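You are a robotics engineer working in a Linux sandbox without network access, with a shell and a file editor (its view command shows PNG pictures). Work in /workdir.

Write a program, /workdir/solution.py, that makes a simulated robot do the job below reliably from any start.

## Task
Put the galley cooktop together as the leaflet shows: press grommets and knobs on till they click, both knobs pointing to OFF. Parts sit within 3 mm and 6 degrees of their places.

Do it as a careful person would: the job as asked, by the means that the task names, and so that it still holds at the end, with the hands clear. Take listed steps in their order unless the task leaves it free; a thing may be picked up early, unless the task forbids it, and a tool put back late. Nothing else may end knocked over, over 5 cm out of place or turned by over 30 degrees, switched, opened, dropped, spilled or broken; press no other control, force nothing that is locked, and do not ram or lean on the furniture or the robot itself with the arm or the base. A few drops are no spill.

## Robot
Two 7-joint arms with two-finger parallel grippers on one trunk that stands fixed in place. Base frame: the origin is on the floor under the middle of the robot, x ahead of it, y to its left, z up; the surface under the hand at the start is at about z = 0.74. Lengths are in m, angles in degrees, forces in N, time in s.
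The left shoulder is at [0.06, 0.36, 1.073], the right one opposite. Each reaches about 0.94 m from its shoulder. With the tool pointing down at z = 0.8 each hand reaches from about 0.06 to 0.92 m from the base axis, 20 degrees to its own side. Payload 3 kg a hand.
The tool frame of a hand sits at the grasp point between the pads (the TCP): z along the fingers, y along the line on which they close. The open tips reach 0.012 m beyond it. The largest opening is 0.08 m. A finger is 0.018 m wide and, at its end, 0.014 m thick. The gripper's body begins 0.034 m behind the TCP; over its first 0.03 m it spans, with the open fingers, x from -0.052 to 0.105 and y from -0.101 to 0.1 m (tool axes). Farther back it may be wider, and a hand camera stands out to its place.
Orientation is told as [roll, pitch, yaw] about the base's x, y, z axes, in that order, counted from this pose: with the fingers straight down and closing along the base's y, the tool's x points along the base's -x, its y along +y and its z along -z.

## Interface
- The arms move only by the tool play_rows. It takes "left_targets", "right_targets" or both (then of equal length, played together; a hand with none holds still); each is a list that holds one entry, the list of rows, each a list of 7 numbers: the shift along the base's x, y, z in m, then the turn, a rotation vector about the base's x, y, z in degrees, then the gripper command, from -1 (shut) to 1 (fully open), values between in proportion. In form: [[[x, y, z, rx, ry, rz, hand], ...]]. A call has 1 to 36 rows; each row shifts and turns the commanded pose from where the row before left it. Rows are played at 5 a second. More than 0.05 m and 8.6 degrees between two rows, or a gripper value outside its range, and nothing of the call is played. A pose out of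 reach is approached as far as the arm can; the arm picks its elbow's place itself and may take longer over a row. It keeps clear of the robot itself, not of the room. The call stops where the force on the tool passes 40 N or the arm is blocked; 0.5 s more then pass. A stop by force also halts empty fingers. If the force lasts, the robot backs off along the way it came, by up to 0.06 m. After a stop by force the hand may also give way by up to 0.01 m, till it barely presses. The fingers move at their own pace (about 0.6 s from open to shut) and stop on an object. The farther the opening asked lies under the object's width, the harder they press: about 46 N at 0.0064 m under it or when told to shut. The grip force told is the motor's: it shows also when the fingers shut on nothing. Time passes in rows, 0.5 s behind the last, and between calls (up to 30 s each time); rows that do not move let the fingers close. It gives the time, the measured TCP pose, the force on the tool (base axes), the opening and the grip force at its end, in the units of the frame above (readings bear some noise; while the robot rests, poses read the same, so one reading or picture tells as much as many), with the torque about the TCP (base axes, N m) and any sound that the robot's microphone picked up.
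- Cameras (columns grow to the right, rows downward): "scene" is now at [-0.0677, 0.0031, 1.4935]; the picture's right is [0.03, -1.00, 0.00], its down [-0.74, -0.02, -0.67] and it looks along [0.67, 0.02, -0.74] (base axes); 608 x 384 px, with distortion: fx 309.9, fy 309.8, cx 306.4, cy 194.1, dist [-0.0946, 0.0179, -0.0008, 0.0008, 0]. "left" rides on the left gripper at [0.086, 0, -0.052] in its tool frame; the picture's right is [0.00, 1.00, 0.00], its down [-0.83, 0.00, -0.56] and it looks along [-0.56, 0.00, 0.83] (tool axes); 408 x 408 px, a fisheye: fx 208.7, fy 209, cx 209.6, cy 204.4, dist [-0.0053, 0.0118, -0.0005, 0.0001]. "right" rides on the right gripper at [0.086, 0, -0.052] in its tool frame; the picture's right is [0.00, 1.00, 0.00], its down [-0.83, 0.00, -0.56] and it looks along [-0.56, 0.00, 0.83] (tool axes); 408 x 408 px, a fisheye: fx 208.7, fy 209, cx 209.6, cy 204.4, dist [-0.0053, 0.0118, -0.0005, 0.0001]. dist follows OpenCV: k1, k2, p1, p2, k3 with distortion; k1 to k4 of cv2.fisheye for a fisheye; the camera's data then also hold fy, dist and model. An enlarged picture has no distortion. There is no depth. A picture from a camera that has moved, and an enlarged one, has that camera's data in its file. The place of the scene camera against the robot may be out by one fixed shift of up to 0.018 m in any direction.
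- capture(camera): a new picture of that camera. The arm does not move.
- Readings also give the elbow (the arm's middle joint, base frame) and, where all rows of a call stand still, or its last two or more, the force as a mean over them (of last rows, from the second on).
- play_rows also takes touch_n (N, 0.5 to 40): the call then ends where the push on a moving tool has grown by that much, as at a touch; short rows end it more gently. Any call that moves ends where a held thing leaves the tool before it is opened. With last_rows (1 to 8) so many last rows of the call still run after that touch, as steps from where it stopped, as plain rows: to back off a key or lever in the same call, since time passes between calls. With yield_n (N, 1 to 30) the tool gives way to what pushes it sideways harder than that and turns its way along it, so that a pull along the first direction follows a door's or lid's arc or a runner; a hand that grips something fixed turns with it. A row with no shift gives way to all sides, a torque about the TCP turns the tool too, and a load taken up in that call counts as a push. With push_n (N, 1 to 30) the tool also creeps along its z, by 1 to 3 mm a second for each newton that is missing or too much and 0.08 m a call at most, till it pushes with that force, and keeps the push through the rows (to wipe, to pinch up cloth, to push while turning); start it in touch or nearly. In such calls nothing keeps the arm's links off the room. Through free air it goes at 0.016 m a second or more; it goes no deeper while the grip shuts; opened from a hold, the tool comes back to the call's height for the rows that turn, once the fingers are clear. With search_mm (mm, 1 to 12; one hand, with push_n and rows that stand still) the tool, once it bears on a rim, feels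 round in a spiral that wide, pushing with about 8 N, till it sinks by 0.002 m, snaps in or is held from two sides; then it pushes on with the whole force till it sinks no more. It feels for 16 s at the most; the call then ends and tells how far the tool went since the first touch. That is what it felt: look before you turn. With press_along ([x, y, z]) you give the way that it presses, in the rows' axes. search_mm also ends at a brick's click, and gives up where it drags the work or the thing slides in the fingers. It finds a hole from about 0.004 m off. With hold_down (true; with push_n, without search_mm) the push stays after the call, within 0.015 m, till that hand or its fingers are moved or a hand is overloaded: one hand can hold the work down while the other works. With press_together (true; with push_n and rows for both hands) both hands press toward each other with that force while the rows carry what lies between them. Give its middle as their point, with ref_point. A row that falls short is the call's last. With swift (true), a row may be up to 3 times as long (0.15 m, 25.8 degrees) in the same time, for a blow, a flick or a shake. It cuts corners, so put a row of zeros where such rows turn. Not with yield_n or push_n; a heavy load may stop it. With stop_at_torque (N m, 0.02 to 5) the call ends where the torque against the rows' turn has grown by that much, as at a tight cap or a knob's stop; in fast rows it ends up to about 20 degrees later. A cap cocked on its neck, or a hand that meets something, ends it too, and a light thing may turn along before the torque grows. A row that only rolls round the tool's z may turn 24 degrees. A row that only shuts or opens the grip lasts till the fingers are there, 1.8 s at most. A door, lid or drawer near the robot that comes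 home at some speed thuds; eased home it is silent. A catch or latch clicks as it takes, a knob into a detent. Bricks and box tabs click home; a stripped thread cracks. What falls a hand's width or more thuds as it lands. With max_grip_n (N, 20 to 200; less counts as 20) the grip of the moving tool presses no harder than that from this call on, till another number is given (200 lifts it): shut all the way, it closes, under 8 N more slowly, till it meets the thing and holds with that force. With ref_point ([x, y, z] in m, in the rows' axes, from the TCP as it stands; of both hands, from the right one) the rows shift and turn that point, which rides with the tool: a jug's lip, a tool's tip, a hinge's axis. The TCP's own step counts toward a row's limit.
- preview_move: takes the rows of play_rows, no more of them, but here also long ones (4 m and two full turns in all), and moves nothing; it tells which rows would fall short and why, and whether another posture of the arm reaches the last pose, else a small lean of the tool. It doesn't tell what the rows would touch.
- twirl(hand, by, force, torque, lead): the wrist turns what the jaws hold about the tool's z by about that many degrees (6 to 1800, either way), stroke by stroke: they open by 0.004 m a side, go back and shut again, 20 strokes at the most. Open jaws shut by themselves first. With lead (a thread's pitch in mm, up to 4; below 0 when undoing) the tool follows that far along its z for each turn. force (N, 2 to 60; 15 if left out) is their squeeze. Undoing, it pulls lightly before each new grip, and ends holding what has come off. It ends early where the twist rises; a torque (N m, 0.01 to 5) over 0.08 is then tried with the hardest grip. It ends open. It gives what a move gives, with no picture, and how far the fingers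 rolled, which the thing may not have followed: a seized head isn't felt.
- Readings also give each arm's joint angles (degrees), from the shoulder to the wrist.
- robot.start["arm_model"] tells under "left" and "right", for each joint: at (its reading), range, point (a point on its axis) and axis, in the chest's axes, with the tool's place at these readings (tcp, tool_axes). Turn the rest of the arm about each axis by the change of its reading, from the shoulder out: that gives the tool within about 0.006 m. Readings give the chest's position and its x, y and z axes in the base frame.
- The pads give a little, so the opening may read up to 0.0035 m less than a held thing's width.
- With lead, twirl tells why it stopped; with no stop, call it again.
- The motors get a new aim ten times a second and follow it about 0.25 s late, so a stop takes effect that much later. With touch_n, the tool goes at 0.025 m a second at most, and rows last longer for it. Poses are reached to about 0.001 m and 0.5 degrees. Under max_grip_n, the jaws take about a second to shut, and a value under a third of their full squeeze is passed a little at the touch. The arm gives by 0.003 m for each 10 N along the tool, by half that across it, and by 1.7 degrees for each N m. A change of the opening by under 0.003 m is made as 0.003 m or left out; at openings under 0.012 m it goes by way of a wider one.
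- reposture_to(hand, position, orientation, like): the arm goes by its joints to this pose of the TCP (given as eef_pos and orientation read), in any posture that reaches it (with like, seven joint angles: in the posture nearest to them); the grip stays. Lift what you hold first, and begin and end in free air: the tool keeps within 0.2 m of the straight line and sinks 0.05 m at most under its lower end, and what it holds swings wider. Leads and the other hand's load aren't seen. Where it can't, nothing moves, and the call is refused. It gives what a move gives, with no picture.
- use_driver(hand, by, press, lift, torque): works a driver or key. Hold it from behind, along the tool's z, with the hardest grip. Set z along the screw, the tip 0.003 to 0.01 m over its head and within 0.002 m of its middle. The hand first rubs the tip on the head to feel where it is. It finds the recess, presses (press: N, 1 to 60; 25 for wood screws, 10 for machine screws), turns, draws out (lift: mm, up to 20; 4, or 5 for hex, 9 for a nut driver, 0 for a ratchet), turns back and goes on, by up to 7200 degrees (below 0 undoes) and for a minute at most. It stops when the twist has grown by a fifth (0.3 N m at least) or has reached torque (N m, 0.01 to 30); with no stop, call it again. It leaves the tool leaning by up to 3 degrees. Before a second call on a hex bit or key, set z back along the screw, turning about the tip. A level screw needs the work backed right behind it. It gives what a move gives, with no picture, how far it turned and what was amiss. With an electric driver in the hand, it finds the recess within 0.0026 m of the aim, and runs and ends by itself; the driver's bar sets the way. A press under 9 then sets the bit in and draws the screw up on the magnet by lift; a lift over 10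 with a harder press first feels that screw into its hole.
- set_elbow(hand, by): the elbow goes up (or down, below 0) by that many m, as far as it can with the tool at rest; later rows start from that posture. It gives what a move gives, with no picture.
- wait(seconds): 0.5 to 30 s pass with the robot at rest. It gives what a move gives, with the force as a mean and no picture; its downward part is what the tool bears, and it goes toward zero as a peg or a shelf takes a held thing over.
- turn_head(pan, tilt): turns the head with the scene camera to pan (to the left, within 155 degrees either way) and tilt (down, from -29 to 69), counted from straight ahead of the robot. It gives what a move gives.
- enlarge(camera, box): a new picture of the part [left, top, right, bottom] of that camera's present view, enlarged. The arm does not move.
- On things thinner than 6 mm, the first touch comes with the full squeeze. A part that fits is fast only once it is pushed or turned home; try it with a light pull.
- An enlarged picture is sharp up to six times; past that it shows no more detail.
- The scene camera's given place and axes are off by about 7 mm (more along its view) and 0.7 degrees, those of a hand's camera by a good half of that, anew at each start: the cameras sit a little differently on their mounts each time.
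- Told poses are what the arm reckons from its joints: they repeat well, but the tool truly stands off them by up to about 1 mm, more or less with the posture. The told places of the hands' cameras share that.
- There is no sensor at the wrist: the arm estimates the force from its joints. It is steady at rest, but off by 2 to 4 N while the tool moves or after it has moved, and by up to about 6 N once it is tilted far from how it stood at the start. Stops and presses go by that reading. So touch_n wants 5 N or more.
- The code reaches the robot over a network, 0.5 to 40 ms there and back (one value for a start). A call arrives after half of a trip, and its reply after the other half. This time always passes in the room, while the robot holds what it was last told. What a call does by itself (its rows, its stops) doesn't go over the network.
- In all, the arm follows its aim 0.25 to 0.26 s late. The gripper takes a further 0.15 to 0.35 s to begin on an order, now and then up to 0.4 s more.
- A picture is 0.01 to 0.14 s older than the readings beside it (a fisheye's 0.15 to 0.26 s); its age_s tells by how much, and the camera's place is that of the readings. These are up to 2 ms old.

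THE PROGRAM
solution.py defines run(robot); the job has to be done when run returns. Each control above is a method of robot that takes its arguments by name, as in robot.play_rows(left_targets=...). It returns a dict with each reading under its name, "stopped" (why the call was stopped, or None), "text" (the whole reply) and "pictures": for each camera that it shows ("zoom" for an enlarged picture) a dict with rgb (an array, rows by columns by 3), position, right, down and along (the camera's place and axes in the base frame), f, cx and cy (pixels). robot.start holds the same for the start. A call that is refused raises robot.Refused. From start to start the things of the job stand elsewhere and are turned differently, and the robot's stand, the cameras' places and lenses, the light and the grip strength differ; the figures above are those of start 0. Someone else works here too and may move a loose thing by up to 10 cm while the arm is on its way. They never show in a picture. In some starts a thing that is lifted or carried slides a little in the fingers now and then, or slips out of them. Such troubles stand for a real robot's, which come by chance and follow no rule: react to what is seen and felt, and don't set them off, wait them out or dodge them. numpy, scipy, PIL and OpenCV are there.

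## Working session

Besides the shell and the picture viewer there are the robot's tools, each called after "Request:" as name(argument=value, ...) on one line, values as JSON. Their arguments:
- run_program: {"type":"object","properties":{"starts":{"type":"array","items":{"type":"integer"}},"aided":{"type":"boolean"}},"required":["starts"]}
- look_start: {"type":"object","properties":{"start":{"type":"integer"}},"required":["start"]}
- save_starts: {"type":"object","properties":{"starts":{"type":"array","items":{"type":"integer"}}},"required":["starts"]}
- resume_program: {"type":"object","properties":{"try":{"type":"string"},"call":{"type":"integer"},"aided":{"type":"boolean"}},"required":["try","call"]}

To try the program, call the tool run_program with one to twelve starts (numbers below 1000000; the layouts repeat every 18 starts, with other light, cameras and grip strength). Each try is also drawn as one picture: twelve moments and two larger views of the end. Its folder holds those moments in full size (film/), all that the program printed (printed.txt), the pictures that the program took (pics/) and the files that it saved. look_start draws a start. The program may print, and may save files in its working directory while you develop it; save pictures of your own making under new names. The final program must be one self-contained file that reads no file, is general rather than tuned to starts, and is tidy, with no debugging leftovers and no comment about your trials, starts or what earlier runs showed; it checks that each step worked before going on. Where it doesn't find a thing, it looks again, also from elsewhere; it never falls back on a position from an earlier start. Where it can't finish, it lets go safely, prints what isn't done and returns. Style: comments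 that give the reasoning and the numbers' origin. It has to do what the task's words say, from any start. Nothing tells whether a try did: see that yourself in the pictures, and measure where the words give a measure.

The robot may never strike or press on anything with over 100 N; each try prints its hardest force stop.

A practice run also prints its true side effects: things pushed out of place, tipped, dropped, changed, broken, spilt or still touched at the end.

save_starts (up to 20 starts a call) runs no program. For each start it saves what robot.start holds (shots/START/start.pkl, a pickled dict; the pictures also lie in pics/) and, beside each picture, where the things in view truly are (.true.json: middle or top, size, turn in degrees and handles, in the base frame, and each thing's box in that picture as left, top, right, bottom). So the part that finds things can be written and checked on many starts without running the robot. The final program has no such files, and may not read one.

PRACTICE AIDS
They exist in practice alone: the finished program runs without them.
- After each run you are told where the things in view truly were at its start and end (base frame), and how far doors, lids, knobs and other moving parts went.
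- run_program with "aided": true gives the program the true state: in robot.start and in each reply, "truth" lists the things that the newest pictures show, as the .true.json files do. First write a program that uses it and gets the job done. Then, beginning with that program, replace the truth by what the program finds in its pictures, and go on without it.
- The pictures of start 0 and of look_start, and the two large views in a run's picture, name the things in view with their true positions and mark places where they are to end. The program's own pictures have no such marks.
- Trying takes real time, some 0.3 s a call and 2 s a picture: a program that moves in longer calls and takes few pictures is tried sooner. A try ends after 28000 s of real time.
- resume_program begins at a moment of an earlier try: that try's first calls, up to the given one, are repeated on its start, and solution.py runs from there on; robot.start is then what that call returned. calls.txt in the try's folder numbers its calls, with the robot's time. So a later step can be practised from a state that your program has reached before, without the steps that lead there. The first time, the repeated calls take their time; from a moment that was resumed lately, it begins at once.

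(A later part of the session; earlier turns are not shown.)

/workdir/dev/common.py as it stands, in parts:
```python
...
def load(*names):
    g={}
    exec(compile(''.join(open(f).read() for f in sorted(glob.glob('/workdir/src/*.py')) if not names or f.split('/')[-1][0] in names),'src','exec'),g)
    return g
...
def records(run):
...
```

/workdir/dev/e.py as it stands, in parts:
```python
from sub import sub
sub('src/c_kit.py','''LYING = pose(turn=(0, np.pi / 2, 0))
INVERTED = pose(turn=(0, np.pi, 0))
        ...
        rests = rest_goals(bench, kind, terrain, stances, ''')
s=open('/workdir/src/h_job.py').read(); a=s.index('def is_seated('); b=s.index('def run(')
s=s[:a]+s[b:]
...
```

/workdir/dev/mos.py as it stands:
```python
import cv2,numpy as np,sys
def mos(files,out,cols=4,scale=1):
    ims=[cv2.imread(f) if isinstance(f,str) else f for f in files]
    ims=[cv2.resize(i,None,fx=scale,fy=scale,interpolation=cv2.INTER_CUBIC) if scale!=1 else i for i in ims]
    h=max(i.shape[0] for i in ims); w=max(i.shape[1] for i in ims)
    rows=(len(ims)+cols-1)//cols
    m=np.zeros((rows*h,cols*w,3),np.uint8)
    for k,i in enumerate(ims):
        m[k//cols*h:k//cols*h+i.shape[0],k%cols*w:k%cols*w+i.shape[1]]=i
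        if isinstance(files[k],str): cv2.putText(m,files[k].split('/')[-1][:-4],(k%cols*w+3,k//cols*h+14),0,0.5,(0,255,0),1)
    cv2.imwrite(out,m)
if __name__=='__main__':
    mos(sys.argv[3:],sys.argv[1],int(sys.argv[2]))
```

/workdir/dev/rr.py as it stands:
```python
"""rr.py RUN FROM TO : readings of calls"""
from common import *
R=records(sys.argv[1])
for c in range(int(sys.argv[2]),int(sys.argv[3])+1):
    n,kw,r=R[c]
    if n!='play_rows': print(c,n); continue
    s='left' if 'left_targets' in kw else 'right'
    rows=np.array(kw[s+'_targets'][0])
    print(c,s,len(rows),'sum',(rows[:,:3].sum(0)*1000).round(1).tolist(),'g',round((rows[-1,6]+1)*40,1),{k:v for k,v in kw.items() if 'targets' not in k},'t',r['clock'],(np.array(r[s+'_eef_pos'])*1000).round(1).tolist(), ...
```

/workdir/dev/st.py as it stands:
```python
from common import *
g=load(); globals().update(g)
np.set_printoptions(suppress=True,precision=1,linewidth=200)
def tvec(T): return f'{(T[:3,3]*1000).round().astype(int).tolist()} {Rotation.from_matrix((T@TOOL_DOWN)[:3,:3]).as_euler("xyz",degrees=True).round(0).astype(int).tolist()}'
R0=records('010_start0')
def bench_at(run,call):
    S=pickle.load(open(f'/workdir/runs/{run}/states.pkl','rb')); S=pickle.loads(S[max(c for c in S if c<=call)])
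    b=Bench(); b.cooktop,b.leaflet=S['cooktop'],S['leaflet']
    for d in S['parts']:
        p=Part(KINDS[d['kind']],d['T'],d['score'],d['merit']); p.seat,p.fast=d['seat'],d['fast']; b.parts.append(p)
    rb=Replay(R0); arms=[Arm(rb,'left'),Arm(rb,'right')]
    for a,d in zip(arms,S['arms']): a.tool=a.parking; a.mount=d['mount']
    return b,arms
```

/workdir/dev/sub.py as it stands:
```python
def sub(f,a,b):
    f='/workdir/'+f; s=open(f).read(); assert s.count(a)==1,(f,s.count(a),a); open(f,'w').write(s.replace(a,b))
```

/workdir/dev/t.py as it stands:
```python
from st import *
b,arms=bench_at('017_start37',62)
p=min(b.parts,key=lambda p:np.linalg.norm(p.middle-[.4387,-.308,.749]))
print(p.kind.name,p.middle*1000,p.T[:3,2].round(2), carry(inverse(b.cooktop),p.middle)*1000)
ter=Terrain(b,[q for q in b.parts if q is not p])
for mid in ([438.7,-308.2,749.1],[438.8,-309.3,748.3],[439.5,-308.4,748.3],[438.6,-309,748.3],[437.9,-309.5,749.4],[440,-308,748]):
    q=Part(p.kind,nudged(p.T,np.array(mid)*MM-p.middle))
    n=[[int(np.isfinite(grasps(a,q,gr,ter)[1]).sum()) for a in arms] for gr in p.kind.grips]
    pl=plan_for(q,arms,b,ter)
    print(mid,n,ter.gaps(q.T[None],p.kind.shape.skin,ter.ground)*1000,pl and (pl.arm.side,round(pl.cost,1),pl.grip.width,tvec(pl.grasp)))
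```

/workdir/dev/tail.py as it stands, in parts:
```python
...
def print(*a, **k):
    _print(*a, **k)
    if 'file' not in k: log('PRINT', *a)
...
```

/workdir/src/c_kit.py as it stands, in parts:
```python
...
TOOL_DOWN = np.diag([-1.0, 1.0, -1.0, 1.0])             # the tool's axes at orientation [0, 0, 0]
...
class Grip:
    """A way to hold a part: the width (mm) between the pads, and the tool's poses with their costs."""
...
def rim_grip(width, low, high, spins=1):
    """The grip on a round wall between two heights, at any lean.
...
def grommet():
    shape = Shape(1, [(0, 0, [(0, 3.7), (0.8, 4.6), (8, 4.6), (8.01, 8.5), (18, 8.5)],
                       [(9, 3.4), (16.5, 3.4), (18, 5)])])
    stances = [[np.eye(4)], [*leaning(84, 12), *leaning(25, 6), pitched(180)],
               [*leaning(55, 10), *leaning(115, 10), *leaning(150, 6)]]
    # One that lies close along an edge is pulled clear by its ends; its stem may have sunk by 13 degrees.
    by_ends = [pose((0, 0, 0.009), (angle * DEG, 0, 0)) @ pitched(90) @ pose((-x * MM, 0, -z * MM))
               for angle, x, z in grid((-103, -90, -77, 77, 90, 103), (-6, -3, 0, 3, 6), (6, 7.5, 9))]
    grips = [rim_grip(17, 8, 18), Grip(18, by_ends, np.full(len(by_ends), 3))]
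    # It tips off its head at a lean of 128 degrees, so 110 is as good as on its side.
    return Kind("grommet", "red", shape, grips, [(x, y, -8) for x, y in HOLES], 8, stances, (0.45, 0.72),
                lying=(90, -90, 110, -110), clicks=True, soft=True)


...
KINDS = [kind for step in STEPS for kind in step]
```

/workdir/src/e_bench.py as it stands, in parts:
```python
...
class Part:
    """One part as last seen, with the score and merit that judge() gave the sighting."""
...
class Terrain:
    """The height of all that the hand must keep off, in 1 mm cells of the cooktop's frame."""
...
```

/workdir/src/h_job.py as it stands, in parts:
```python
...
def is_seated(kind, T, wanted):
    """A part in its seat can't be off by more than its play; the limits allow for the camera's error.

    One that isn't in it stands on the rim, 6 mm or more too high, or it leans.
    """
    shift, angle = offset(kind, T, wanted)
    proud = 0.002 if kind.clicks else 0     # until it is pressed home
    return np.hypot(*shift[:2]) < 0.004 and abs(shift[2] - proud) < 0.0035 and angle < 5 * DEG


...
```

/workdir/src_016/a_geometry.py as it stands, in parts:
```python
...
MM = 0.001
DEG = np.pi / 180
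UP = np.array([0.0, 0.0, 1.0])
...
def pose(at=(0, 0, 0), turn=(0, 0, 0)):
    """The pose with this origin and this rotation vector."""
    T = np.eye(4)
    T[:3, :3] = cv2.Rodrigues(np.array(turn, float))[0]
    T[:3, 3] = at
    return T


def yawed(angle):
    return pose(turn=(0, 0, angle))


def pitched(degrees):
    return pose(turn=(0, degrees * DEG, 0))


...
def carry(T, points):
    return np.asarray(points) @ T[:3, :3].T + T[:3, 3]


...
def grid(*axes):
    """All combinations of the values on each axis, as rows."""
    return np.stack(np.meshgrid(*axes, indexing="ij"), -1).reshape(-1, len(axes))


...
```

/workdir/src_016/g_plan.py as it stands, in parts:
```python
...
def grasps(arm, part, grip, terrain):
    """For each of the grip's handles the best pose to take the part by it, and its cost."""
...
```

View /workdir/dev/m.png

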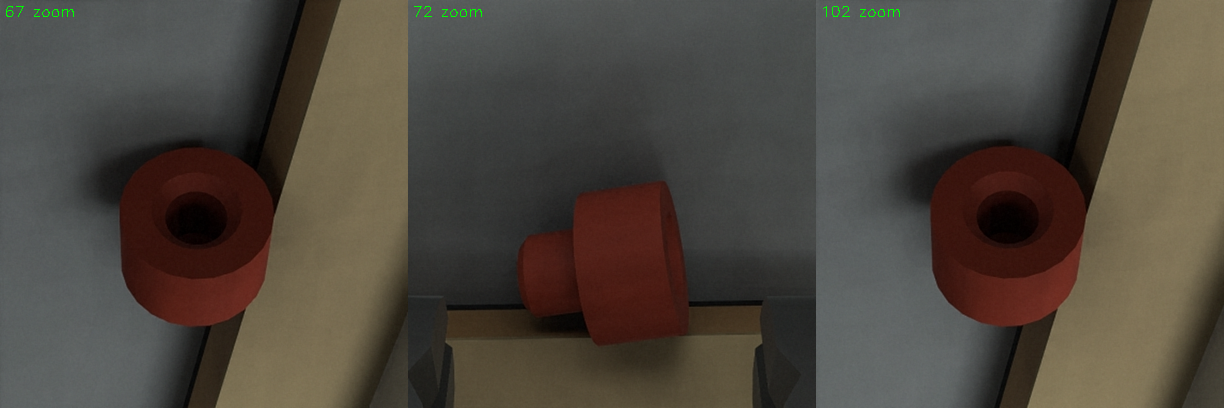

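```bash
cd /workdir/dev && export OMP_NUM_THREADS=1 && cat > edge.py <<'E'
"""lying grommets against edges: how many grasps are there"""
from st import *
b,arms=bench_at('017_start37',62)
k=KINDS[0]; b.parts=[]
ter=Terrain(b,[])
# name, point on the edge, outward direction, floor
E=[('board right',(29,-430),-90,-57),('board front',(-155,-250),180,-57),('board rear',(175,-200),0,-57),('rack inner',(0,-383),90,-48),('rack outer',(0,-407),-90,-48)]
for name,p,out,floor in E:
    print(name)
    for gap,dz in ((0,0),(-1.5,0),(0,-0.7),(2,0)):
        row=[]
        for yaw in range(0,360,15):
            T=yawed((out+yaw)*DEG)@pitched(77)
            pts=carry(T,k.shape.skin); o=np.array([np.cos(out*DEG),np.sin(out*DEG),0])
            low=pts[pts[:,2]<pts[:,2].min()+0.009]
            T=pose(np.array([*p,floor+dz])*MM+o*(gap*MM-(low@o).min())-UP*pts[:,2].min())@T
            q=Part(k,b.cooktop@T)
            n=[sum(int(np.isfinite(grasps(a,q,gr,ter)[1]).sum()) for a in arms[1:]) for gr in k.grips]
            row.append('R' if n[0]>3 else 'E' if n[1]>3 else 'r' if n[0] else 'e' if n[1] else '.')
        print('  ',gap,dz,''.join(row))
E
time python edge.py
```

```text
board right
   0 0 RR.....e....R....e.....R
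   -1.5 0 RR.....e....R....e.....R
   0 -0.7 RR.....e....R....e.....R
   2 0 RR...eeee...Rr..eeee...R
board front
   0 0 RR..........R..........r
   -1.5 0 RR..........R...........
   0 -0.7 RR..........R...........
   2 0 RR..........R...........
board rear
   0 0 RR..........R..........R
   -1.5 0 RR..........R..........r
   0 -0.7 RR..........R..........R
   2 0 RR..........R..........R
rack inner
   0 0 RR.....e....R....e.....R
   -1.5 0 RR.....e....R....e.....R
   0 -0.7 RR.....e....R....e.....R
   2 0 RR...eeee..rRr..ee.e...R
rack outer
   0 0 RRRRRrrRRR..R..RRRrrRRRR
   -1.5 0 RRRRRrrrRR..R..RRrrrRRRR
   0 -0.7 RRRR...e.R..R..R.e...RRR
   2 0 RRRRRRRRRRRrRrrRRRRRRRRR
real	0m12.999s
user	0m12.911s
sys	0m0.084s
```

```bash
cd /workdir/dev && export OMP_NUM_THREADS=1 && python - <<'E'
from sub import sub
sub('src/c_kit.py','''    # One that lies close along an edge is pulled clear by its ends; its stem may have sunk by 13 degrees.
    by_ends = [pose((0, 0, 0.009), (angle * DEG, 0, 0)) @ pitched(90) @ pose((-x * MM, 0, -z * MM))
               for angle, x, z in grid((-103, -90, -77, 77, 90, 103), (-6, -3, 0, 3, 6), (6, 7.5, 9))]
    grips = [rim_grip(17, 8, 18), Grip(18, by_ends, np.full(len(by_ends), 3))]
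''','''    # One that lies close by an edge is lifted clear by whichever pinch has room: across it, end to
    # end or corner to corner it measures 17 to 21. Its stem may have sunk by 13 degrees.
    pinches = grid((90, 103), np.arange(0, 360, 15), (-6, -3, 0, 3, 6), (6.5, 8.5))
    askew = [pose((0, 0, 0.011)) @ pitched(lean) @ TOOL_DOWN @ yawed(yaw * DEG) @ pose((-x * MM, 0, -z * MM))
             for lean, yaw, x, z in pinches]
    _, yaw, x, z = pinches.T
    grips = [rim_grip(17, 8, 18), Grip(18, askew, 2 * abs(np.sin(2 * yaw * DEG)) + (x / 4) ** 2 + z / 2)]
''')
E
time python edge.py; python t.py; sed -i 's/(90, 103), np/(77, 90), np/' ../src/c_kit.py; python edge.py | head -10;  python t.py; grep -n "def pitched" -A4 ../src/a_geometry.py
```

```text
board right
   0 0 RREEee.eeEEEREEEee.eeEER
   -1.5 0 RREEee.eeeEeReEeee.eeEER
   0 -0.7 RREEee.eeeEeReEeee.eeEER
   2 0 RREEEEeEEEEEREEEEEeeEEER
board front
   0 0 RREe........R......eeeEE
   -1.5 0 RREe........R......eeeEE
   0 -0.7 RRE.........R.......eeEE
   2 0 RREEEe....e.R......eEEEE
board rear
   0 0 RREe.......eRe.....eEEER
   -1.5 0 RREe.......eRe.....eEEEE
   0 -0.7 RRE........eRe......EEER
   2 0 RREEe....eeeReee...eEEER
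rack inner
   0 0 RREEEe.eeEEeReEEee.eEEER
   -1.5 0 RREEEe.eeeEeReeeee.eEEER
   0 -0.7 RREEEe.eeeEeReeeee.eEEER
   2 0 RREEEEeEEEErRrEEEE.EEEER
rack outer
   0 0 RRRRRrrRRREEREERRRrrRRRR
   -1.5 0 RRRRRrrrRREeReERRrrrRRRR
   0 -0.7 RRRREe.eeREeReERee.eERRR
   2 0 RRRRRRRRRRREREERRRRRRRRR
grommet [ 438.7 -308.2  749.1] [-0.9 -0.3  0.2] [  29.2 -437.7  -47.7]
[438.7, -308.2, 749.1] [[0, 7], [3, 2]] [-2.6] ('right', np.float64(4.7), 0.017, '[436, -312, 760] [15, 3, 13]')
[438.8, -309.3, 748.3] [[0, 0], [2, 1]] [-0.] ('right', np.float64(10.6), 0.018000000000000002, '[438, -310, 759] [5, 32, 95]')
[439.5, -308.4, 748.3] [[0, 0], [2, 1]] [-2.5] ('right', np.float64(11.0), 0.018000000000000002, '[439, -312, 759] [8, 17, 93]')
[438.6, -309, 748.3] [[0, 0], [2, 1]] [-0.] ('right', np.float64(10.6), 0.018000000000000002, '[438, -310, 759] [5, 32, 95]')
[437.9, -309.5, 749.4] [[0, 11], [4, 5]] [1.1] ('right', np.float64(4.4), 0.017, '[435, -313, 760] [15, 3, 13]')
[440, -308, 748] [[0, 0], [1, 1]] [-3.7] ('right', np.float64(12.1), 0.018000000000000002, '[439, -309, 759] [5, 32, 95]')
board right
   0 0 RREEEEEEEEEEREEEEEEEEEER
   -1.5 0 RREEEEEEEEEEREEEEEEEEEER
   0 -0.7 RREEEEEEEEEEREEEEEEEEEER
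   2 0 RREEEEEEEEEEREEEEEEEEEER
board front
   0 0 RREEEEEEEEEEREEEEEEEEEEE
   -1.5 0 RREEEEEEEEEEREEEEEEEEEEE
   0 -0.7 RREEEEEEEEEEREEEEEEEEEEE
   2 0 RREEEEEEEEEEREEEEEEEEEEE
grommet [ 438.7 -308.2  749.1] [-0.9 -0.3  0.2] [  29.2 -437.7  -47.7]
[438.7, -308.2, 749.1] [[0, 7], [7, 10]] [-2.6] ('right', np.float64(4.7), 0.017, '[436, -312, 760] [15, 3, 13]')
[438.8, -309.3, 748.3] [[0, 0], [6, 9]] [-0.] ('right', np.float64(10.6), 0.018000000000000002, '[438, -310, 759] [5, 32, 95]')
[439.5, -308.4, 748.3] [[0, 0], [6, 9]] [-2.5] ('right', np.float64(11.0), 0.018000000000000002, '[439, -312, 759] [8, 17, 93]')
[438.6, -309, 748.3] [[0, 0], [6, 9]] [-0.] ('right', np.float64(10.6), 0.018000000000000002, '[438, -310, 759] [5, 32, 95]')
[437.9, -309.5, 749.4] [[0, 11], [8, 14]] [1.1] ('right', np.float64(4.4), 0.017, '[435, -313, 760] [15, 3, 13]')
[440, -308, 748] [[0, 0], [3, 5]] [-3.7] ('right', np.float64(12.1), 0.018000000000000002, '[439, -309, 759] [5, 32, 95]')
27:def pitched(degrees):
28-    return pose(turn=(0, degrees * DEG, 0))
29-
30-
31-def nudged(T, shift, turn=(0, 0, 0)):
real	0m19.483s
user	0m19.365s
sys	0m0.088s
```

```bash
cd /workdir/dev && python rr.py 017_start38 321 328; python - <<'E'
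from common import *
R=records('017_start38')
print(R[326][2]['text'][:900])
for c in (322,323,326,329):
    for t in R[c][2].get('truth') or []:
        if 'knob' in t['name'] and 'bezel' not in t['name']: print(c,{k:t[k] for k in t if k not in ('box',)})
E
grep -h "search_mm" /workdir/runs/01[4-7]*/log.txt | wc -l; grep -B4 -A4 "search_mm" /workdir/runs/01[67]*/log.txt | cut -c15-210 | head -60
```

```text
321 left 16 sum [85.5, 196.5, 85.9] g 0.0 {} t 361.5 [375.5, 69.8, 859.1] [0.4, 9.9, 0.1] F [0.2, -2.1, 0.3] w 0.011 37.4 None
322 enlarge
323 enlarge
324 left 2 sum [1.4, 0.1, -13.8] g 0.0 {} t 363.2 [377.0, 70.4, 845.2] [1.7, 12.1, -0.6] F [0.6, -1.3, 0.9] w 0.011 37.3 None
325 left 4 sum [-0.1, -0.5, -15.9] g 0.0 {'touch_n': 7} t 364.6 [376.4, 69.3, 835.0] [1.8, 11.7, -0.1] F [-0.2, 0.2, 3.1] w 0.011 36.5 stopped in row 4 (left hand): the force on the tool changed by as much as was asked; the commanded p
326 left 3 sum [0.0, 0.0, 0.0] g 0.0 {'push_n': 8, 'search_mm': 4, 'press_along': [0, 0, -1]} t 369.8 [375.7, 69.7, 835.0] [1.4, 10.7, 0.0] F [-0.7, -1.3, 0.4] w 0.011 36.9 stopped in row 3 (left hand): it sank and bears again, or is held from two sides; the commanded pose
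327 left 2 sum [0.0, 0.0, 0.0] g 22.0 {} t 371.1 [375.7, 69.7, 834.9] [1.4, 10.7, 0.0] F [-0.6, -1.2, -1.3] w 0.022 0.1 None
328 left 3 sum [-0.0, -0.7, 30.0] g 22.0 {} t 372.2 [375.7, 68.8, 864.6] [1.4, 10.6, -0.1] F [0.1, 0.0, -0.7] w 0.022 0.1 None
clock: 369.8
left_eef_pos: [0.3757, 0.0697, 0.835]
left_orientation: [1.4, 10.7, 0.0]
left_contact_force: [-0.7, -1.3, 0.4]
left_mean force: [-1.98, -0.11, 7.29]
left_moment: [0.24, -0.15, -0.05]
left_gripper_width: 0.011
left_grasp_force: 36.9
left_joint angles: [22.2, 11.4, 18.4, 144.7, 4.1, 33.6, 36.8]
left_elbow: [0.179, 0.283, 1.367]
right_eef_pos: [0.3607, -0.7193, 1.0992]
right_orientation: [0.1, 0.0, 0.3]
right_contact_force: [-0.4, 0.4, -2.7]
right_mean force: [-0.14, 0.54, -2.64]
right_moment: [-0.22, -0.14, -0.22]
right_gripper_width: 0.0163
right_grasp_force: 0.1
right_joint angles: [-26.6, -16.0, -21.9, 130.5, -6.5, 64.5, -45.2]
right_elbow: [0.0339, -0.382, 1.3978]
left joints allow a turn about the tool's z of: [290.0, -80.0]
the left tool went since the first touch: [-0.001, 0.0004, 0.0]
chest position: [-0.0002, 0.0, 1.073]
chest axes: [[1.0, 0.0, 0.0001], [0.0, 1.0, 0.0
322 {'name': 'cooktop knob', 'centre': [0.293, 0.012, 0.758], 'size': [0.034, 0.034, 0.026], 'yaw': -174.0, 'tilt': 21, 'foot_top_z': [0.739, 0.777]}
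322 {'name': 'cooktop knob', 'centre': [0.374, 0.07, 0.845], 'size': [0.034, 0.034, 0.026], 'yaw': -89.0, 'tilt': 2, 'foot_top_z': [0.831, 0.858]}
323 {'name': 'cooktop knob', 'centre': [0.293, 0.012, 0.758], 'size': [0.034, 0.034, 0.026], 'yaw': -174.0, 'tilt': 21, 'foot_top_z': [0.739, 0.777]}
323 {'name': 'cooktop knob', 'centre': [0.374, 0.07, 0.844], 'size': [0.034, 0.034, 0.026], 'yaw': -89.0, 'tilt': 2, 'foot_top_z': [0.831, 0.858]}
326 {'name': 'cooktop knob', 'centre': [0.293, 0.012, 0.758], 'size': [0.034, 0.034, 0.026], 'yaw': -174.0, 'tilt': 21, 'foot_top_z': [0.739, 0.777]}
326 {'name': 'cooktop knob', 'centre': [0.374, 0.07, 0.82], 'size': [0.034, 0.034, 0.026], 'yaw': -90.0, 'tilt': 1, 'foot_top_z': [0.807, 0.834]}
329 {'name': 'cooktop knob', 'centre': [0.293, 0.012, 0.758], 'size': [0.034, 0.034, 0.026], 'yaw': -174.0, 'tilt': 21, 'foot_top_z': [0.739, 0.777]}
329 {'name': 'cooktop knob', 'centre': [0.374, 0.07, 0.82], 'size': [0.034, 0.034, 0.026], 'yaw': -85.0, 'tilt': 0, 'foot_top_z': [0.807, 0.833]}
37
016_start36/log.txt-[153 198s cpu115]  plan small burner crown mid[442.1, -430.8, 753.1] tilt32 merit19 right cost 2.6 seat 0 grasp [433.4, -432.1, 765.6] rpy[0.0, -2.0, 8.0] place [642.7, -102.8,
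016_start36/log.txt-[156 203s cpu115]   gripped 0.0427 38.3 off [-0.3, 0.5, -0.5]
016_start36/log.txt-[159 207s cpu115]   load True score 1.50 w 0.0427 shift [0.0, -0.5, -0.2] turn [0.3, 0.4, 0.1]
016_start36/log.txt-[160 207s cpu115]   drift [-0.2, -0.0, 0.3] -0.19
016_start36/log.txt:[163 214s cpu115]    ! play_rows {'push_n': 8, 'search_mm': 4, 'press_along': [0, 0, -1]} it sank and bears again, or is held from two sides  
016_start36/log.txt-[163 214s cpu115]   lowered False off [-0.5, -0.5, 5.7]
016_start36/log.txt-[167 216s cpu115]   load True score 1.18 w 0.0423 shift [-3.1, 0.4, 5.0] turn [-0.0, 0.3, 0.0]
016_start36/log.txt-[170 217s cpu116]   load True score 1.49 w 0.0423 shift [0.1, -0.3, -0.2] turn [-0.0, 0.0, 0.1]
016_start36/log.txt-[171 217s cpu116]   drift [-0.2, 0.1, 0.5] -0.14

016_start36/log.txt-[356 417s cpu142]  plan knob mid[609.8, -261.5, 762.5] tilt0 merit52 right cost -0.7 seat 1 grasp [609.8, -261.5, 776.5] rpy[0.0, 0.0, 75.0] place [524.7, -79.9, 833.4] rpy[-0.
016_start36/log.txt-[359 421s cpu142]   gripped 0.0112 37.6 off [0.3, 0.7, 0.5]
016_start36/log.txt-[362 425s cpu142]   load True score 1.69 w 0.0112 shift [0.9, 1.1, -0.6] turn [0.3, -0.6, 0.2]
016_start36/log.txt-[363 425s cpu142]   drift [-1.1, 0.8, -0.3] -0.0
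016_start36/log.txt:[366 430s cpu142]    ! play_rows {'push_n': 8, 'search_mm': 4, 'press_along': [0, 0, -1]} it sank and bears again, or is held from two sides  
016_start36/log.txt-[366 430s cpu142]   lowered True off [-0.1, 0.2, 2.1]
016_start36/log.txt-[369 432s cpu142]   look True score 1.44 knob mid[523.5, -79.1, 820.5] tilt0 merit52 moved [-0.0, 0.0, 1.5]
016_start36/log.txt-[369 432s cpu142]   offset 1.5 mm 0.4 deg
016_start36/log.txt-[369 432s cpu142] == advance

016_start44/log.txt-[357 420s cpu110]  plan knob mid[293.0, -18.4, 759.2] tilt24 merit80 right cost 1.3 seat 1 grasp [288.4, -17.2, 773.9] rpy[-14.0, -10.0, 35.0] place [375.5, -80.2, 834.4] rpy[-
016_start44/log.txt-[360 426s cpu110]   gripped 0.0112 33.9 off [0.4, 0.5, 0.2]
016_start44/log.txt-[363 429s cpu110]   load True score 0.82 w 0.0112 shift [1.8, 1.1, -2.1] turn [3.5, -0.4, -0.1]
016_start44/log.txt-[364 429s cpu111]   drift [-1.1, 2.6, 0.5] -0.07
016_start44/log.txt:[367 435s cpu111]    ! play_rows {'push_n': 8, 'search_mm': 4, 'press_along': [0, 0, -1]} it sank and bears again, or is held from two sides  
016_start44/log.txt-[367 435s cpu111]   lowered True off [-0.8, -0.7, 3.8]
016_start44/log.txt-[370 438s cpu114]   look True score 0.99 knob mid[372.4, -77.7, 821.3] tilt0 merit80 moved [0.0, -0.1, 1.8]
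016_start44/log.txt-[370 438s cpu114]   offset 1.8 mm 0.8 deg
016_start44/log.txt-[370 438s cpu114] == advance

016_start44/log.txt-[382 450s cpu114]  plan knob mid[305.0, -352.5, 762.5] tilt0 merit63 right cost 3.1 seat 0 grasp [308.7, -350.5, 778.8] rpy[0.0, 20.0, 31.0] place [369.2, 39.8, 835.3] rpy[0.0,
016_start44/log.txt-[385 454s cpu114]   gripped 0.011 34.4 off [0.6, -0.3, -0.3]
016_start44/log.txt-[388 459s cpu114]   load True score 2.14 w 0.011 shift [1.4, -1.1, -0.0] turn [-0.0, -0.3, -0.1]
016_start44/log.txt-[389 459s cpu115]   drift [-0.4, 1.2, -1.7] -0.11
016_start44/log.txt:[392 466s cpu115]    ! play_rows {'push_n': 8, 'search_mm': 4, 'press_along': [0, 0, -1]} it sank and bears again, or is held from two sides  
016_start44/log.txt-[392 466s cpu115]   lowered True off [2.5, 0.1, 4.1]
016_start44/log.txt-[395 469s cpu115]   look True score 1.52 knob mid[375.1, 41.1, 821.2] tilt0 merit63 moved [2.2, 0.2, 3.9]
016_start44/log.txt-[395 469s cpu115]   offset 4.4 mm 2.3 deg
016_start44/log.txt-[395 469s cpu115] PRINT Looking round again: the knob doesn't sit right.

016_start45/log.txt-[329 400s cpu89]  plan knob mid[494.2, -200.8, 758.9] tilt22 merit53 left cost 1.1 seat 1 grasp [488.8, -200.8, 771.8] rpy[21.0, -9.0, -68.0] place [574.0, 69.6, 832.8] rpy[-0.
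016_start45/log.txt-[332 405s cpu89]   gripped 0.0109 46.9 off [-0.1, 0.0, -0.2]
016_start45/log.txt-[335 409s cpu89]   load True score 2.24 w 0.0109 shift [-0.5, -0.8, 2.6] turn [0.0, -0.2, 0.0]
016_start45/log.txt-[336 409s cpu89]   drift [-0.5, 1.4, 0.4] 0.16
016_start45/log.txt:[339 418s cpu89]    ! play_rows {'push_n': 8, 'search_mm': 4, 'press_along': [0, 0, -1]} it sank and bears again, or is held from two sides  
016_start45/log.txt-[339 418s cpu89]   lowered True off [0.1, 0.7, 2.2]
016_start45/log.txt-[342 420s cpu89]   look True score 1.85 knob mid[573.1, 71.3, 821.1] tilt0 merit53 moved [-0.4, 0.2, 1.9]
016_start45/log.txt-[342 420s cpu89]   offset 1.9 mm 0.1 deg
016_start45/log.txt-[342 420s cpu89] == advance

016_start46/log.txt-[225 304s cpu98]  plan large burner crown mid[682.3, -160.7, 759.0] tilt0 merit50 right cost -0.1 seat 0 grasp [682.4, -160.7, 772.5] rpy[0.0, 0.0, 45.0] place [543.3, 211.0, 8
016_start46/log.txt-[228 308s cpu98]   gripped 0.0576 31.0 off [-0.3, 0.0, 0.6]
016_start46/log.txt-[231 312s cpu98]   load True score 1.34 w 0.0576 shift [-0.1, -0.0, -0.0] turn [-0.1, 0.7, -0.2]
016_start46/log.txt-[232 312s cpu99]   drift [-0.5, 0.2, -0.9] -0.09
016_start46/log.txt:[235 319s cpu99]    ! play_rows {'push_n': 8, 'search_mm': 4, 'press_along': [0, 0, -1]} it sank and bears again, or is held from two sides  
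016_start46/log.txt-[235 319s cpu99]   lowered True off [-0.3, -0.7, -0.1]
016_start46/log.txt-[238 322s cpu99]   look True score 1.61 large burner crown mid[543.0, 211.4, 807.9] tilt0 merit50 moved [0.2, 0.2, -0.6]
016_start46/log.txt-[238 322s cpu99]   offset 0.7 mm 0.0 deg
016_start46/log.txt-[238 322s cpu99] == advance
```

```bash
cd /workdir/dev && cat knobs.py | head -20; cat > k2.py <<'E'
from common import *
for run in sorted(glob.glob('/workdir/runs/01[3467]_start*')):
    run=os.path.basename(run); hist={}
    with open(f'/workdir/runs/{run}/rec.pkl','rb') as f:
        c=-1
        while True:
            try: n,kw,r=pickle.load(f)
            except EOFError: break
            c+=1
            for t in r.get('truth') or []:
                if t['name']=='cooktop knob' and 0.815<t['centre'][2]<0.823:
                    key=round(t['centre'][1]/0.05); h=hist.setdefault(min(hist,key=lambda k:abs(k-key)) if any(abs(k-key)<2 for k in hist) else key,[])
                    s=f"{t['yaw']+90:.0f}@{t['centre'][2]*1000-819:.0f}"+('*' if 'snap' in str(r.get('heard')) else '')+('s' if 'search_mm' in kw else '')
                    if not h or h[-1]!=s: h.append(s)
    print(run,list(hist.values()))
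E
python k2.py
```

```text
from cases import *
C=[c for c in all_cases() if kind_of(c).name=='knob' and c['what']!='drift']
ims=[]
for c in C:
    if c['run'] in('014_start45',) and c['call']>350: continue
    ok,T,v=rerun(c); e=errors(c,T); s=judge(kind_of(c),T,v)[0]
    print(c['run'],c['call'],c['what'],ok,f'{s:.2f}',e and (e[0],round(e[1],1),round(e[2],1)))
    im=draw(g,v,[(kind_of(c).shape,T)] if 'd' in sys.argv else [],1); cv2.putText(im,f"{c['run'][-2:]} {c['call']}",(4,16),0,.5,(0,255,0),1); ims.append(im)
mos(ims[:20],'m.png',5)
013_start20 [['-2@1', '-1@1', '-1@0*', '-1@0', '-1@0s', '-1@0', '-1@0*', '-1@0'], ['0@1s', '0@1', '0@0*', '0@0']]
014_start36 []
014_start37 []
014_start39 [['0@1', '1@1', '1@0*', '1@0', '1@0*', '1@0'], ['-1@1', '-1@0*', '-1@0']]
014_start41 [['-2@1s', '-2@1', '-2@0*', '-2@0', '-2@0*', '-2@0'], ['5@1', '5@0*', '5@0']]
014_start44 []
014_start45 [['3@1', '3@2', '4@2', '16@0*', '16@0', '16@0s', '16@0', '16@0s', '16@0', '16@0s', '16@0', '63@-2', '62@-2', '64@-3', '64@-2'], ['-2@0s', '-1@0', '-2@-3']]
014_start48 []
014_start53 []
016_start36 [['0@1s', '0@1', '0@0*', '0@0', '0@0*', '0@0'], ['0@1', '0@0*', '0@0']]
016_start37 []
016_start44 [['0@1s', '0@1', '0@0*', '0@0', '0@0s', '0@0', '0@0*', '0@0'], ['0@1s', '2@1', '2@2', '0@1', '0@0*', '0@0']]
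016_start45 [['0@1s', '0@1', '0@0*', '0@0', '0@0*', '0@0'], ['0@1', '0@0*', '0@0']]
016_start46 [['0@1', '0@0*', '0@0', '0@0*', '0@0'], ['0@1', '0@0*', '0@0']]
016_start47 [['0@1', '0@0*', '0@0', '0@0*', '0@0'], ['0@1', '0@0*', '0@0']]
016_start48 [['0@1', '0@0*', '0@0', '0@0*', '0@0'], ['0@1', '0@0*', '0@0']]
016_start53 [['0@1', '0@0*', '0@0', '0@0s', '0@0', '0@0*', '0@0'], ['0@1s', '0@1', '0@0*', '0@0']]
017_start37 [['0@0*', '0@0', '0@0*', '0@0'], ['0@1', '0@0*', '0@0']]
017_start38 [['0@2', '0@1s', '5@1', '5@1*', '5@1', '6@1', '0@1', '0@0*', '0@0'], ['0@1', '0@0*', '0@0', '0@0*', '0@0']]
017_start40 [['0@1', '0@0*', '0@0', '0@0*', '0@0'], ['0@1', '3@1', '3@0*', '3@0']]
017_start42 [['0@1', '0@0*', '0@0', '0@0*', '0@0'], ['0@1', '0@0*', '0@0']]
017_start43 [['-1@1s', '-1@1', '-1@0*', '-1@0', '-1@0s', '-1@0', '-1@0*', '-1@0'], ['-1@1s', '-1@1', '-1@0*', '-1@0']]
017_start49 [['0@2s', '0@1', '0@0*', '0@0', '0@0*', '0@0'], ['1@1', '1@0*', '1@0']]
017_start50 [['0@1', '-1@1', '-1@0*', '0@0', '0@0*', '0@0'], ['-1@1', '-1@0*', '-1@0']]
017_start52 [['0@1s', '0@1', '0@0*', '0@0', '0@0*', '0@0'], ['0@1', '0@0*', '0@0']]
```

```bash
cd /workdir/dev && W=200 ./L 014_start45 345 460 | grep -v ' plan ' | head -60; python - <<'E'
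from common import *
for run,lo,hi in (('014_start45',345,420),('017_start40',290,331)):
    R=records(run); last=None
    for c in range(lo,hi):
        n,kw,r=R[c]
        for t in r.get('truth') or []:
            if t['name']=='cooktop knob' and 0.81<t['centre'][2]<0.85:
                s=(t['centre'],t['yaw'],t['tilt'])
                if abs(t['yaw']+90)>1.5 and s!=last:
                    sd='left' if 'left_targets' in kw else 'right'
                    print(run,c,n,{k:v for k,v in kw.items() if 'targets' not in k and k!='box'},s,r.get(sd+'_eef_pos'),r.get(sd+'_orientation'),r.get(sd+'_gripper_width'),r.get('heard')); last=s
E
```

```text
[345 442s] load True score 0.09 w 0.0338 shift [3.3,0.3,-1.5] turn [1.2,-6.9,6.2]
[345 442s] PRINT Looking round again: there is no place for the knob as it is held.
[345 442s] PRINT Setting it down where it is: there is no place for the knob as it is held.
 missing ['knob']
[384 535s] by hand 
 missing ['knob']
[388 541s] look True score 0.86 knob mid[522.8,-89,762.1] tilt0 moved [0.8,-0.5,-1]
[393 546s] gripped 0.0329 47.1 off [0,-0.3,0.3]
[396 554s] load True score 0.53 w 0.0329 shift [-0.2,1.6,-0.3] turn [0.4,1.3,1.2]
[397 554s] drift [0,-1.2,0.3] -0.39
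[398 556s] ! {} None snap 
[400 574s] lowered False off [1.9,-2.6,22.6]
[403 576s] load True score 0.63 w 0.0329 shift [-0.1,0.2,-0.2] turn [0,0,-0.4]
[404 576s] drift [-1,0.5,1.4] -0.27
[407 596s] lowered False off [0,-0.8,22.5]
[410 598s] load True score 0.74 w 0.0332 shift [0.7,-0.6,-2.3] turn [-3.6,-1.4,-2.7]
[411 598s] drift [0.1,1.2,0.8] -0.24
[414 617s] lowered False off [0.7,-3,26.2]
[415 618s] PRINT Looking round again: the knob doesn't go into its place.
[417 622s] load False score -0.92 w 0.0332 shift [0,0,0] turn [0,0,0]
[417 622s] PRINT Setting it down where it is: the knob isn't to be seen in the hand.
[432 644s] look True score 0.95 knob mid[569.8,209.6,819.5] tilt0 moved [-7.9,-1.8,8.8]
[436 647s] look True score 0.97 knob mid[569.8,209.4,819] tilt0 moved [0,-0.2,-0.5]
[441 653s] gripped 0.0329 46.6 off [-0.5,0.4,0]
[442 654s] ! {} None pop 
[443 654s] load True score 0.28 w 0.0329 shift [0.2,0.2,0.5] turn [2.3,5.9,-0.5]
[445 656s] load True score 0.65 w 0.0329 shift [-1.2,0,0.5] turn [-1.5,-5.2,-0.1]
[447 657s] load True score 0.37 w 0.0329 shift [1.8,-0.1,-0.8] turn [1.9,5.4,0.7]
[449 658s] load True score 0.58 w 0.0329 shift [-1.7,-0.2,0.4] turn [-2,-5.3,-0.6]
[449 658s] PRINT Looking round again: the knob keeps shifting in the hand.
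[451 662s] load True score 0.81 w 0.0329 shift [-0.3,1.4,0.5] turn [0,-0.2,0.4]
[453 664s] lowered False off [0,-0.3,5.4]
[456 666s] load True score 0.94 w 0.0329 shift [-0.5,0.1,-0.1] turn [0.1,0.5,-1]
[458 668s] lowered False off [0.6,-0.8,5.4]
014_start45 345 enlarge {'camera': 'left'} ([0.574, 0.191, 0.843], -87.0, 1) None None None None
014_start45 346 play_rows {'touch_n': 7} ([0.575, 0.19, 0.82], -87.0, 1) [0.5742, 0.1877, 0.8219] [-0.3, 9.9, -105.4] 0.0338 None
014_start45 347 play_rows {} ([0.574, 0.19, 0.82], -87.0, 0) [0.5741, 0.1885, 0.8219] [-0.3, 9.9, -105.4] 0.044 None
014_start45 394 play_rows {} ([0.571, 0.203, 0.821], -87.0, 8) [0.5756, 0.1822, 0.8482] [-0.7, 0.1, 29.2] 0.0329 None
014_start45 395 play_rows {} ([0.569, 0.21, 0.821], -87.0, 8) [0.5742, 0.1895, 0.8485] [-0.1, -0.2, 29.9] 0.0329 None
014_start45 397 enlarge {'camera': 'left'} ([0.569, 0.21, 0.821], -86.0, 8) None None None None
014_start45 398 play_rows {} ([0.569, 0.209, 0.819], -74.0, 1) [0.5764, 0.188, 0.8439] [1.1, -1.2, 30.6] 0.0329 snap
014_start45 399 play_rows {'touch_n': 7} ([0.569, 0.209, 0.819], -74.0, 0) [0.5773, 0.1879, 0.8441] [1.3, -1.2, 30.6] 0.0329 None
014_start45 400 play_rows {'push_n': 10, 'search_mm': 4, 'press_along': [0, 0, -1]} ([0.576, 0.184, 0.841], -88.0, 1) [0.577, 0.1849, 0.8438] [1.7, -1.0, 32.1] 0.0329 None
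014_start45 400 play_rows {'push_n': 10, 'search_mm': 4, 'press_along': [0, 0, -1]} ([0.569, 0.209, 0.819], -74.0, 0) [0.577, 0.1849, 0.8438] [1.7, -1.0, 32.1] 0.0329 None
014_start45 407 play_rows {'push_n': 10, 'search_mm': 4, 'press_along': [0, 0, -1]} ([0.573, 0.187, 0.844], -87.0, 3) [0.5741, 0.1881, 0.8445] [0.4, -1.1, 30.1] 0.0332 None
014_start45 407 play_rows {'push_n': 10, 'search_mm': 4, 'press_along': [0, 0, -1]} ([0.569, 0.209, 0.819], -74.0, 0) [0.5741, 0.1881, 0.8445] [0.4, -1.1, 30.1] 0.0332 None
014_start45 409 play_rows {} ([0.574, 0.187, 0.846], -87.0, 3) [0.5751, 0.1882, 0.8461] [0.1, -1.6, 30.1] 0.0332 None
014_start45 409 play_rows {} ([0.569, 0.209, 0.819], -74.0, 0) [0.5751, 0.1882, 0.8461] [0.1, -1.6, 30.1] 0.0332 None
014_start45 410 enlarge {'camera': 'left'} ([0.574, 0.187, 0.846], -87.0, 3) None None None None
014_start45 410 enlarge {'camera': 'left'} ([0.569, 0.209, 0.819], -74.0, 0) None None None None
014_start45 411 enlarge {'camera': 'left'} ([0.574, 0.187, 0.846], -87.0, 3) None None None None
014_start45 411 enlarge {'camera': 'left'} ([0.569, 0.209, 0.819], -74.0, 0) None None None None
014_start45 415 play_rows {} ([0.57, 0.209, 0.819], -74.0, 0) [0.575, 0.1883, 0.8564] [-1.9, -0.2, 27.9] 0.0332 None
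014_start45 416 play_rows {} ([0.568, 0.13, 0.824], -179.0, 1) [0.5693, 0.1293, 0.8236] [-3.0, 0.0, -61.9] 0.0332 None
014_start45 416 play_rows {} ([0.57, 0.209, 0.819], -74.0, 0) [0.5693, 0.1293, 0.8236] [-3.0, 0.0, -61.9] 0.0332 None
014_start45 417 enlarge {'camera': 'left'} ([0.568, 0.13, 0.824], -179.0, 1) None None None None
014_start45 417 enlarge {'camera': 'left'} ([0.57, 0.209, 0.819], -74.0, 0) None None None None
014_start45 418 play_rows {'touch_n': 7} ([0.569, 0.129, 0.811], -179.0, 1) [0.5698, 0.1282, 0.8108] [-3.0, 0.1, -61.9] 0.0332 None
014_start45 418 play_rows {'touch_n': 7} ([0.57, 0.209, 0.819], -74.0, 0) [0.5698, 0.1282, 0.8108] [-3.0, 0.1, -61.9] 0.0332 None
017_start40 322 play_rows {} ([0.374, 0.09, 0.82], -87.0, 0) [0.3777, 0.0898, 0.8343] [-0.5, 10.6, 0.4] 0.022 None
017_start40 328 play_rows {'push_n': 30, 'press_along': [0, 0, -1]} ([0.374, 0.09, 0.819], -87.0, 0) [0.3746, 0.0898, 0.8435] [-0.2, 0.0, -0.1] 0.0 snap
```

```bash
cd /workdir/dev && python - <<'E'
from sub import sub
sub('src/h_job.py','''    One that isn't in it stands on the rim, 6 mm or more too high, or it leans.
    """''','''    One that isn't in it stands on the rim, 6 mm or more too high, or it leans. A knob turns freely
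    on its spindle until it has clicked, so its angle is kept well inside the 6 degrees allowed.
    """''')
sub('src/h_job.py','and angle < 5 * DEG','and angle < 3.5 * DEG')
E
cd .. && cat src/a_geometry.py src/b_shapes.py; awk 'length>120{print FILENAME": "FNR": "length}' src/*.py
```

```text
import cv2
import numpy as np
from scipy import ndimage
from scipy.spatial.transform import Rotation

MM = 0.001
DEG = np.pi / 180
UP = np.array([0.0, 0.0, 1.0])


# ---------------------------------------------------------------------------
# Poses: 4 x 4 matrices, lengths in m, angles in radians
# ---------------------------------------------------------------------------

def pose(at=(0, 0, 0), turn=(0, 0, 0)):
    """The pose with this origin and this rotation vector."""
    T = np.eye(4)
    T[:3, :3] = cv2.Rodrigues(np.array(turn, float))[0]
    T[:3, 3] = at
    return T


def yawed(angle):
    return pose(turn=(0, 0, angle))


def pitched(degrees):
    return pose(turn=(0, degrees * DEG, 0))


def nudged(T, shift, turn=(0, 0, 0)):
    """T shifted, and turned about its own origin, both in the outer frame's axes."""
    new = pose(T[:3, 3] + shift, turn)
    new[:3, :3] = new[:3, :3] @ T[:3, :3]
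    return new


def raised(T, height):
    return pose(UP * height) @ T


def inverse(T):
    return np.linalg.inv(T)


def carry(T, points):
    return np.asarray(points) @ T[:3, :3].T + T[:3, 3]


def unit(v):
    return v / (np.linalg.norm(v, axis=-1, keepdims=True) + 1e-12)


def angle_between(a, b):
    return np.arccos(np.clip(np.sum(unit(a) * unit(b), axis=-1), -1, 1))


def turn_between(A, B):
    """The rotation vector, in the outer frame's axes, that turns A into B."""
    return Rotation.from_matrix(B[:3, :3] @ A[:3, :3].T).as_rotvec()


def lean_of(axis):
    """The shortest rotation vector that takes the vertical to this axis."""
    side = np.cross(UP, axis) + [1e-9, 0, 0]
    return unit(side) * angle_between(UP, axis)


def wrapped(angle):
    return (angle + np.pi) % (2 * np.pi) - np.pi


def grid(*axes):
    """All combinations of the values on each axis, as rows."""
    return np.stack(np.meshgrid(*axes, indexing="ij"), -1).reshape(-1, len(axes))


def span(reach, step):
    """Values from -reach to reach, with zero among them."""
    return np.arange(-round(reach / step), round(reach / step) + 1) * step


def turns_about_z(count, within=2 * np.pi):
    return np.array([yawed(within * k / count) for k in range(count)])


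def products(first, second):
    """Each of the first poses times each of the second."""
    return (np.asarray(first)[:, None] @ np.asarray(second)[None]).reshape(-1, 4, 4)


# ---------------------------------------------------------------------------
# Shapes: the edges that a camera sees of a thing
# ---------------------------------------------------------------------------

def ring(x, y, z, radius):
    """The corners of a level circle."""
    a = np.linspace(0, 2 * np.pi, 73)
    return np.column_stack([x + radius * np.cos(a), y + radius * np.sin(a), np.full(73, z)])


def rectangle(x0, x1, y0, y1, z):
    return np.array([(x0, y0, z), (x1, y0, z), (x1, y1, z), (x0, y1, z), (x0, y0, z)], float)


def along_line(corners, step):
    """Evenly spaced points on a polyline, with its direction at each."""
    corners = np.asarray(corners, float)
    legs = np.diff(corners, axis=0)
    run = np.r_[0, np.cumsum(np.linalg.norm(legs, axis=1))]
    count = max(int(round(run[-1] / step)), 1)
    s = (np.arange(count) + 0.5) * run[-1] / count
    leg = np.clip(np.searchsorted(run, s) - 1, 0, len(legs) - 1)
    ways = unit(legs)[leg]
    return corners[leg] + ways * (s - run[leg])[:, None], ways


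class Shape:
    """A thing made of turned pieces, boxes and round wires, all given in mm.

    lathes: (x, y, outer, bore), with both profiles as (z, radius) pairs from below.
    boxes:  (low corner, high corner); their edges count only if given as lines too.
    wires:  (start, end, radius).
    lines:  polylines that show as edges.
    """

    def __init__(self, step, lathes=(), boxes=(), wires=(), lines=()):
        self.step = step * MM
        self.lathes = [(np.array([x, y]) * MM, np.array(outer, float) * MM,
                        np.array(bore or [(0, 0)], float) * MM) for x, y, outer, bore in lathes]
        self.boxes = [np.array(box, float) * MM for box in boxes]
        self.wires = [(*along_line(np.array([a, b]) * MM, self.step), radius * MM)
                      for a, b, radius in wires]
        curves = [np.array(line, float) * MM for line in lines]
        for middle, outer, bore in self.lathes:
            curves += [ring(*middle, z, radius) for z, radius in (*outer, *bore) if radius > 0]
        samples = [along_line(curve, self.step) for curve in curves]
        self.points = np.vstack([p for p, _ in samples] or [np.zeros((0, 3))])
        self.ways = np.vstack([w for _, w in samples] or [np.zeros((0, 3))])
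        self.skin = self.surface()
        cloud = np.vstack([self.points, self.skin])
        self.middle = (cloud.min(0) + cloud.max(0)) / 2
        self.radius = np.linalg.norm(cloud - self.middle, axis=1).max()

    def surface(self):
        """Points all over the outside, a step apart; bores count as filled."""
        points = [np.zeros((0, 3))]
        for middle, outer, _ in self.lathes:
            profile = np.vstack([(outer[0, 0], 0), outer, (outer[-1, 0], 0)])
            for z, radius in (*along_line(profile, self.step)[0], *outer):
                points.append(along_line(ring(*middle, z, radius + 1e-5), self.step)[0])
        for low, high in self.boxes:
            cells = grid(*(np.linspace(a, b, int((b - a) / self.step) + 2) for a, b in zip(low, high)))
            points.append(cells[((cells == low) | (cells == high)).any(1)])
        for p, _, radius in self.wires:
            points += [p + radius * way for way in (*np.eye(3), *-np.eye(3))]
        return np.vstack(points)

    def hides(self, points, eye):
        """Whether this shape stands between each point and the eye (own frame)."""
        slack = 0.25 * MM                   # so that an edge doesn't hide itself
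        rays = unit(eye - points)
        hidden = np.zeros(len(points), bool)
        for low, high in self.boxes:
            a, b = (np.array([low + slack, high - slack])[:, None] - points) / (rays + 1e-12)
            enter, leave = np.minimum(a, b).max(1), np.maximum(a, b).min(1)
            hidden |= leave > np.maximum(enter, 0)
        for middle, outer, bore in self.lathes:
            # Follow each ray through the slab that the turned piece lies in.
            a, b = (outer[[0, -1], :1] - points[:, 2]) / (rays[:, 2] + 1e-12)
            nearest = np.sum((np.r_[middle, outer[:, 0].mean()] - points) * rays, axis=1)
            size = np.hypot(outer[:, 1].max(), np.ptp(outer[:, 0]) / 2)
            enter = np.maximum(np.maximum(np.minimum(a, b), nearest - size), 0)
            leave = np.minimum(np.maximum(a, b), nearest + size)
            t = enter[:, None] + (leave - enter)[:, None] * np.linspace(0.03, 0.97, 14)
            q = points[:, None] + t[..., None] * rays[:, None]
            r, z = np.hypot(q[..., 0] - middle[0], q[..., 1] - middle[1]), q[..., 2]
            inside = enter[:, None] < leave[:, None]
            for level in (z - slack, z + slack):
                hollow = np.interp(level, *bore.T, left=0, right=0)
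                inside = inside & (r < np.interp(level, *outer.T, left=0, right=0) - slack) \
                    & ((hollow == 0) | (r > hollow + slack))
            hidden |= inside.any(1)
        return hidden

    def edges(self, eye):
        """Points and directions of the edges and outlines seen from the eye (own frame)."""
        points, ways = [self.points], [self.ways]
        for middle, outer, _ in self.lathes:
            offset = eye[:2] - middle
            for (z0, r0), (z1, r1) in zip(outer, outer[1:]):
                if z1 - z0 < 2 * MM:
                    continue
                # The outline of a cone lies where its tangent plane holds the eye.
                cosine = (r0 + (r1 - r0) * (eye[2] - z0) / (z1 - z0)) / (np.hypot(*offset) + 1e-9)
                for side in (-1, 1) if abs(cosine) < 1 else ():
                    a = np.arctan2(offset[1], offset[0]) + side * np.arccos(cosine)
                    spoke = np.array([np.cos(a), np.sin(a)])
                    p, w = along_line([(*(middle + r0 * spoke), z0), (*(middle + r1 * spoke), z1)],
                                      self.step)
                    points.append(p)
                    ways.append(w)
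        for p, w, radius in self.wires:
            side = unit(np.cross(w, eye - p)) * radius
            points += [p + side, p - side]
            ways += [w, w]
        points, ways = np.vstack(points), np.vstack(ways)
        seen = ~self.hides(points, eye)
        return points[seen], ways[seen]


src/h_job.py: 52: 123
```

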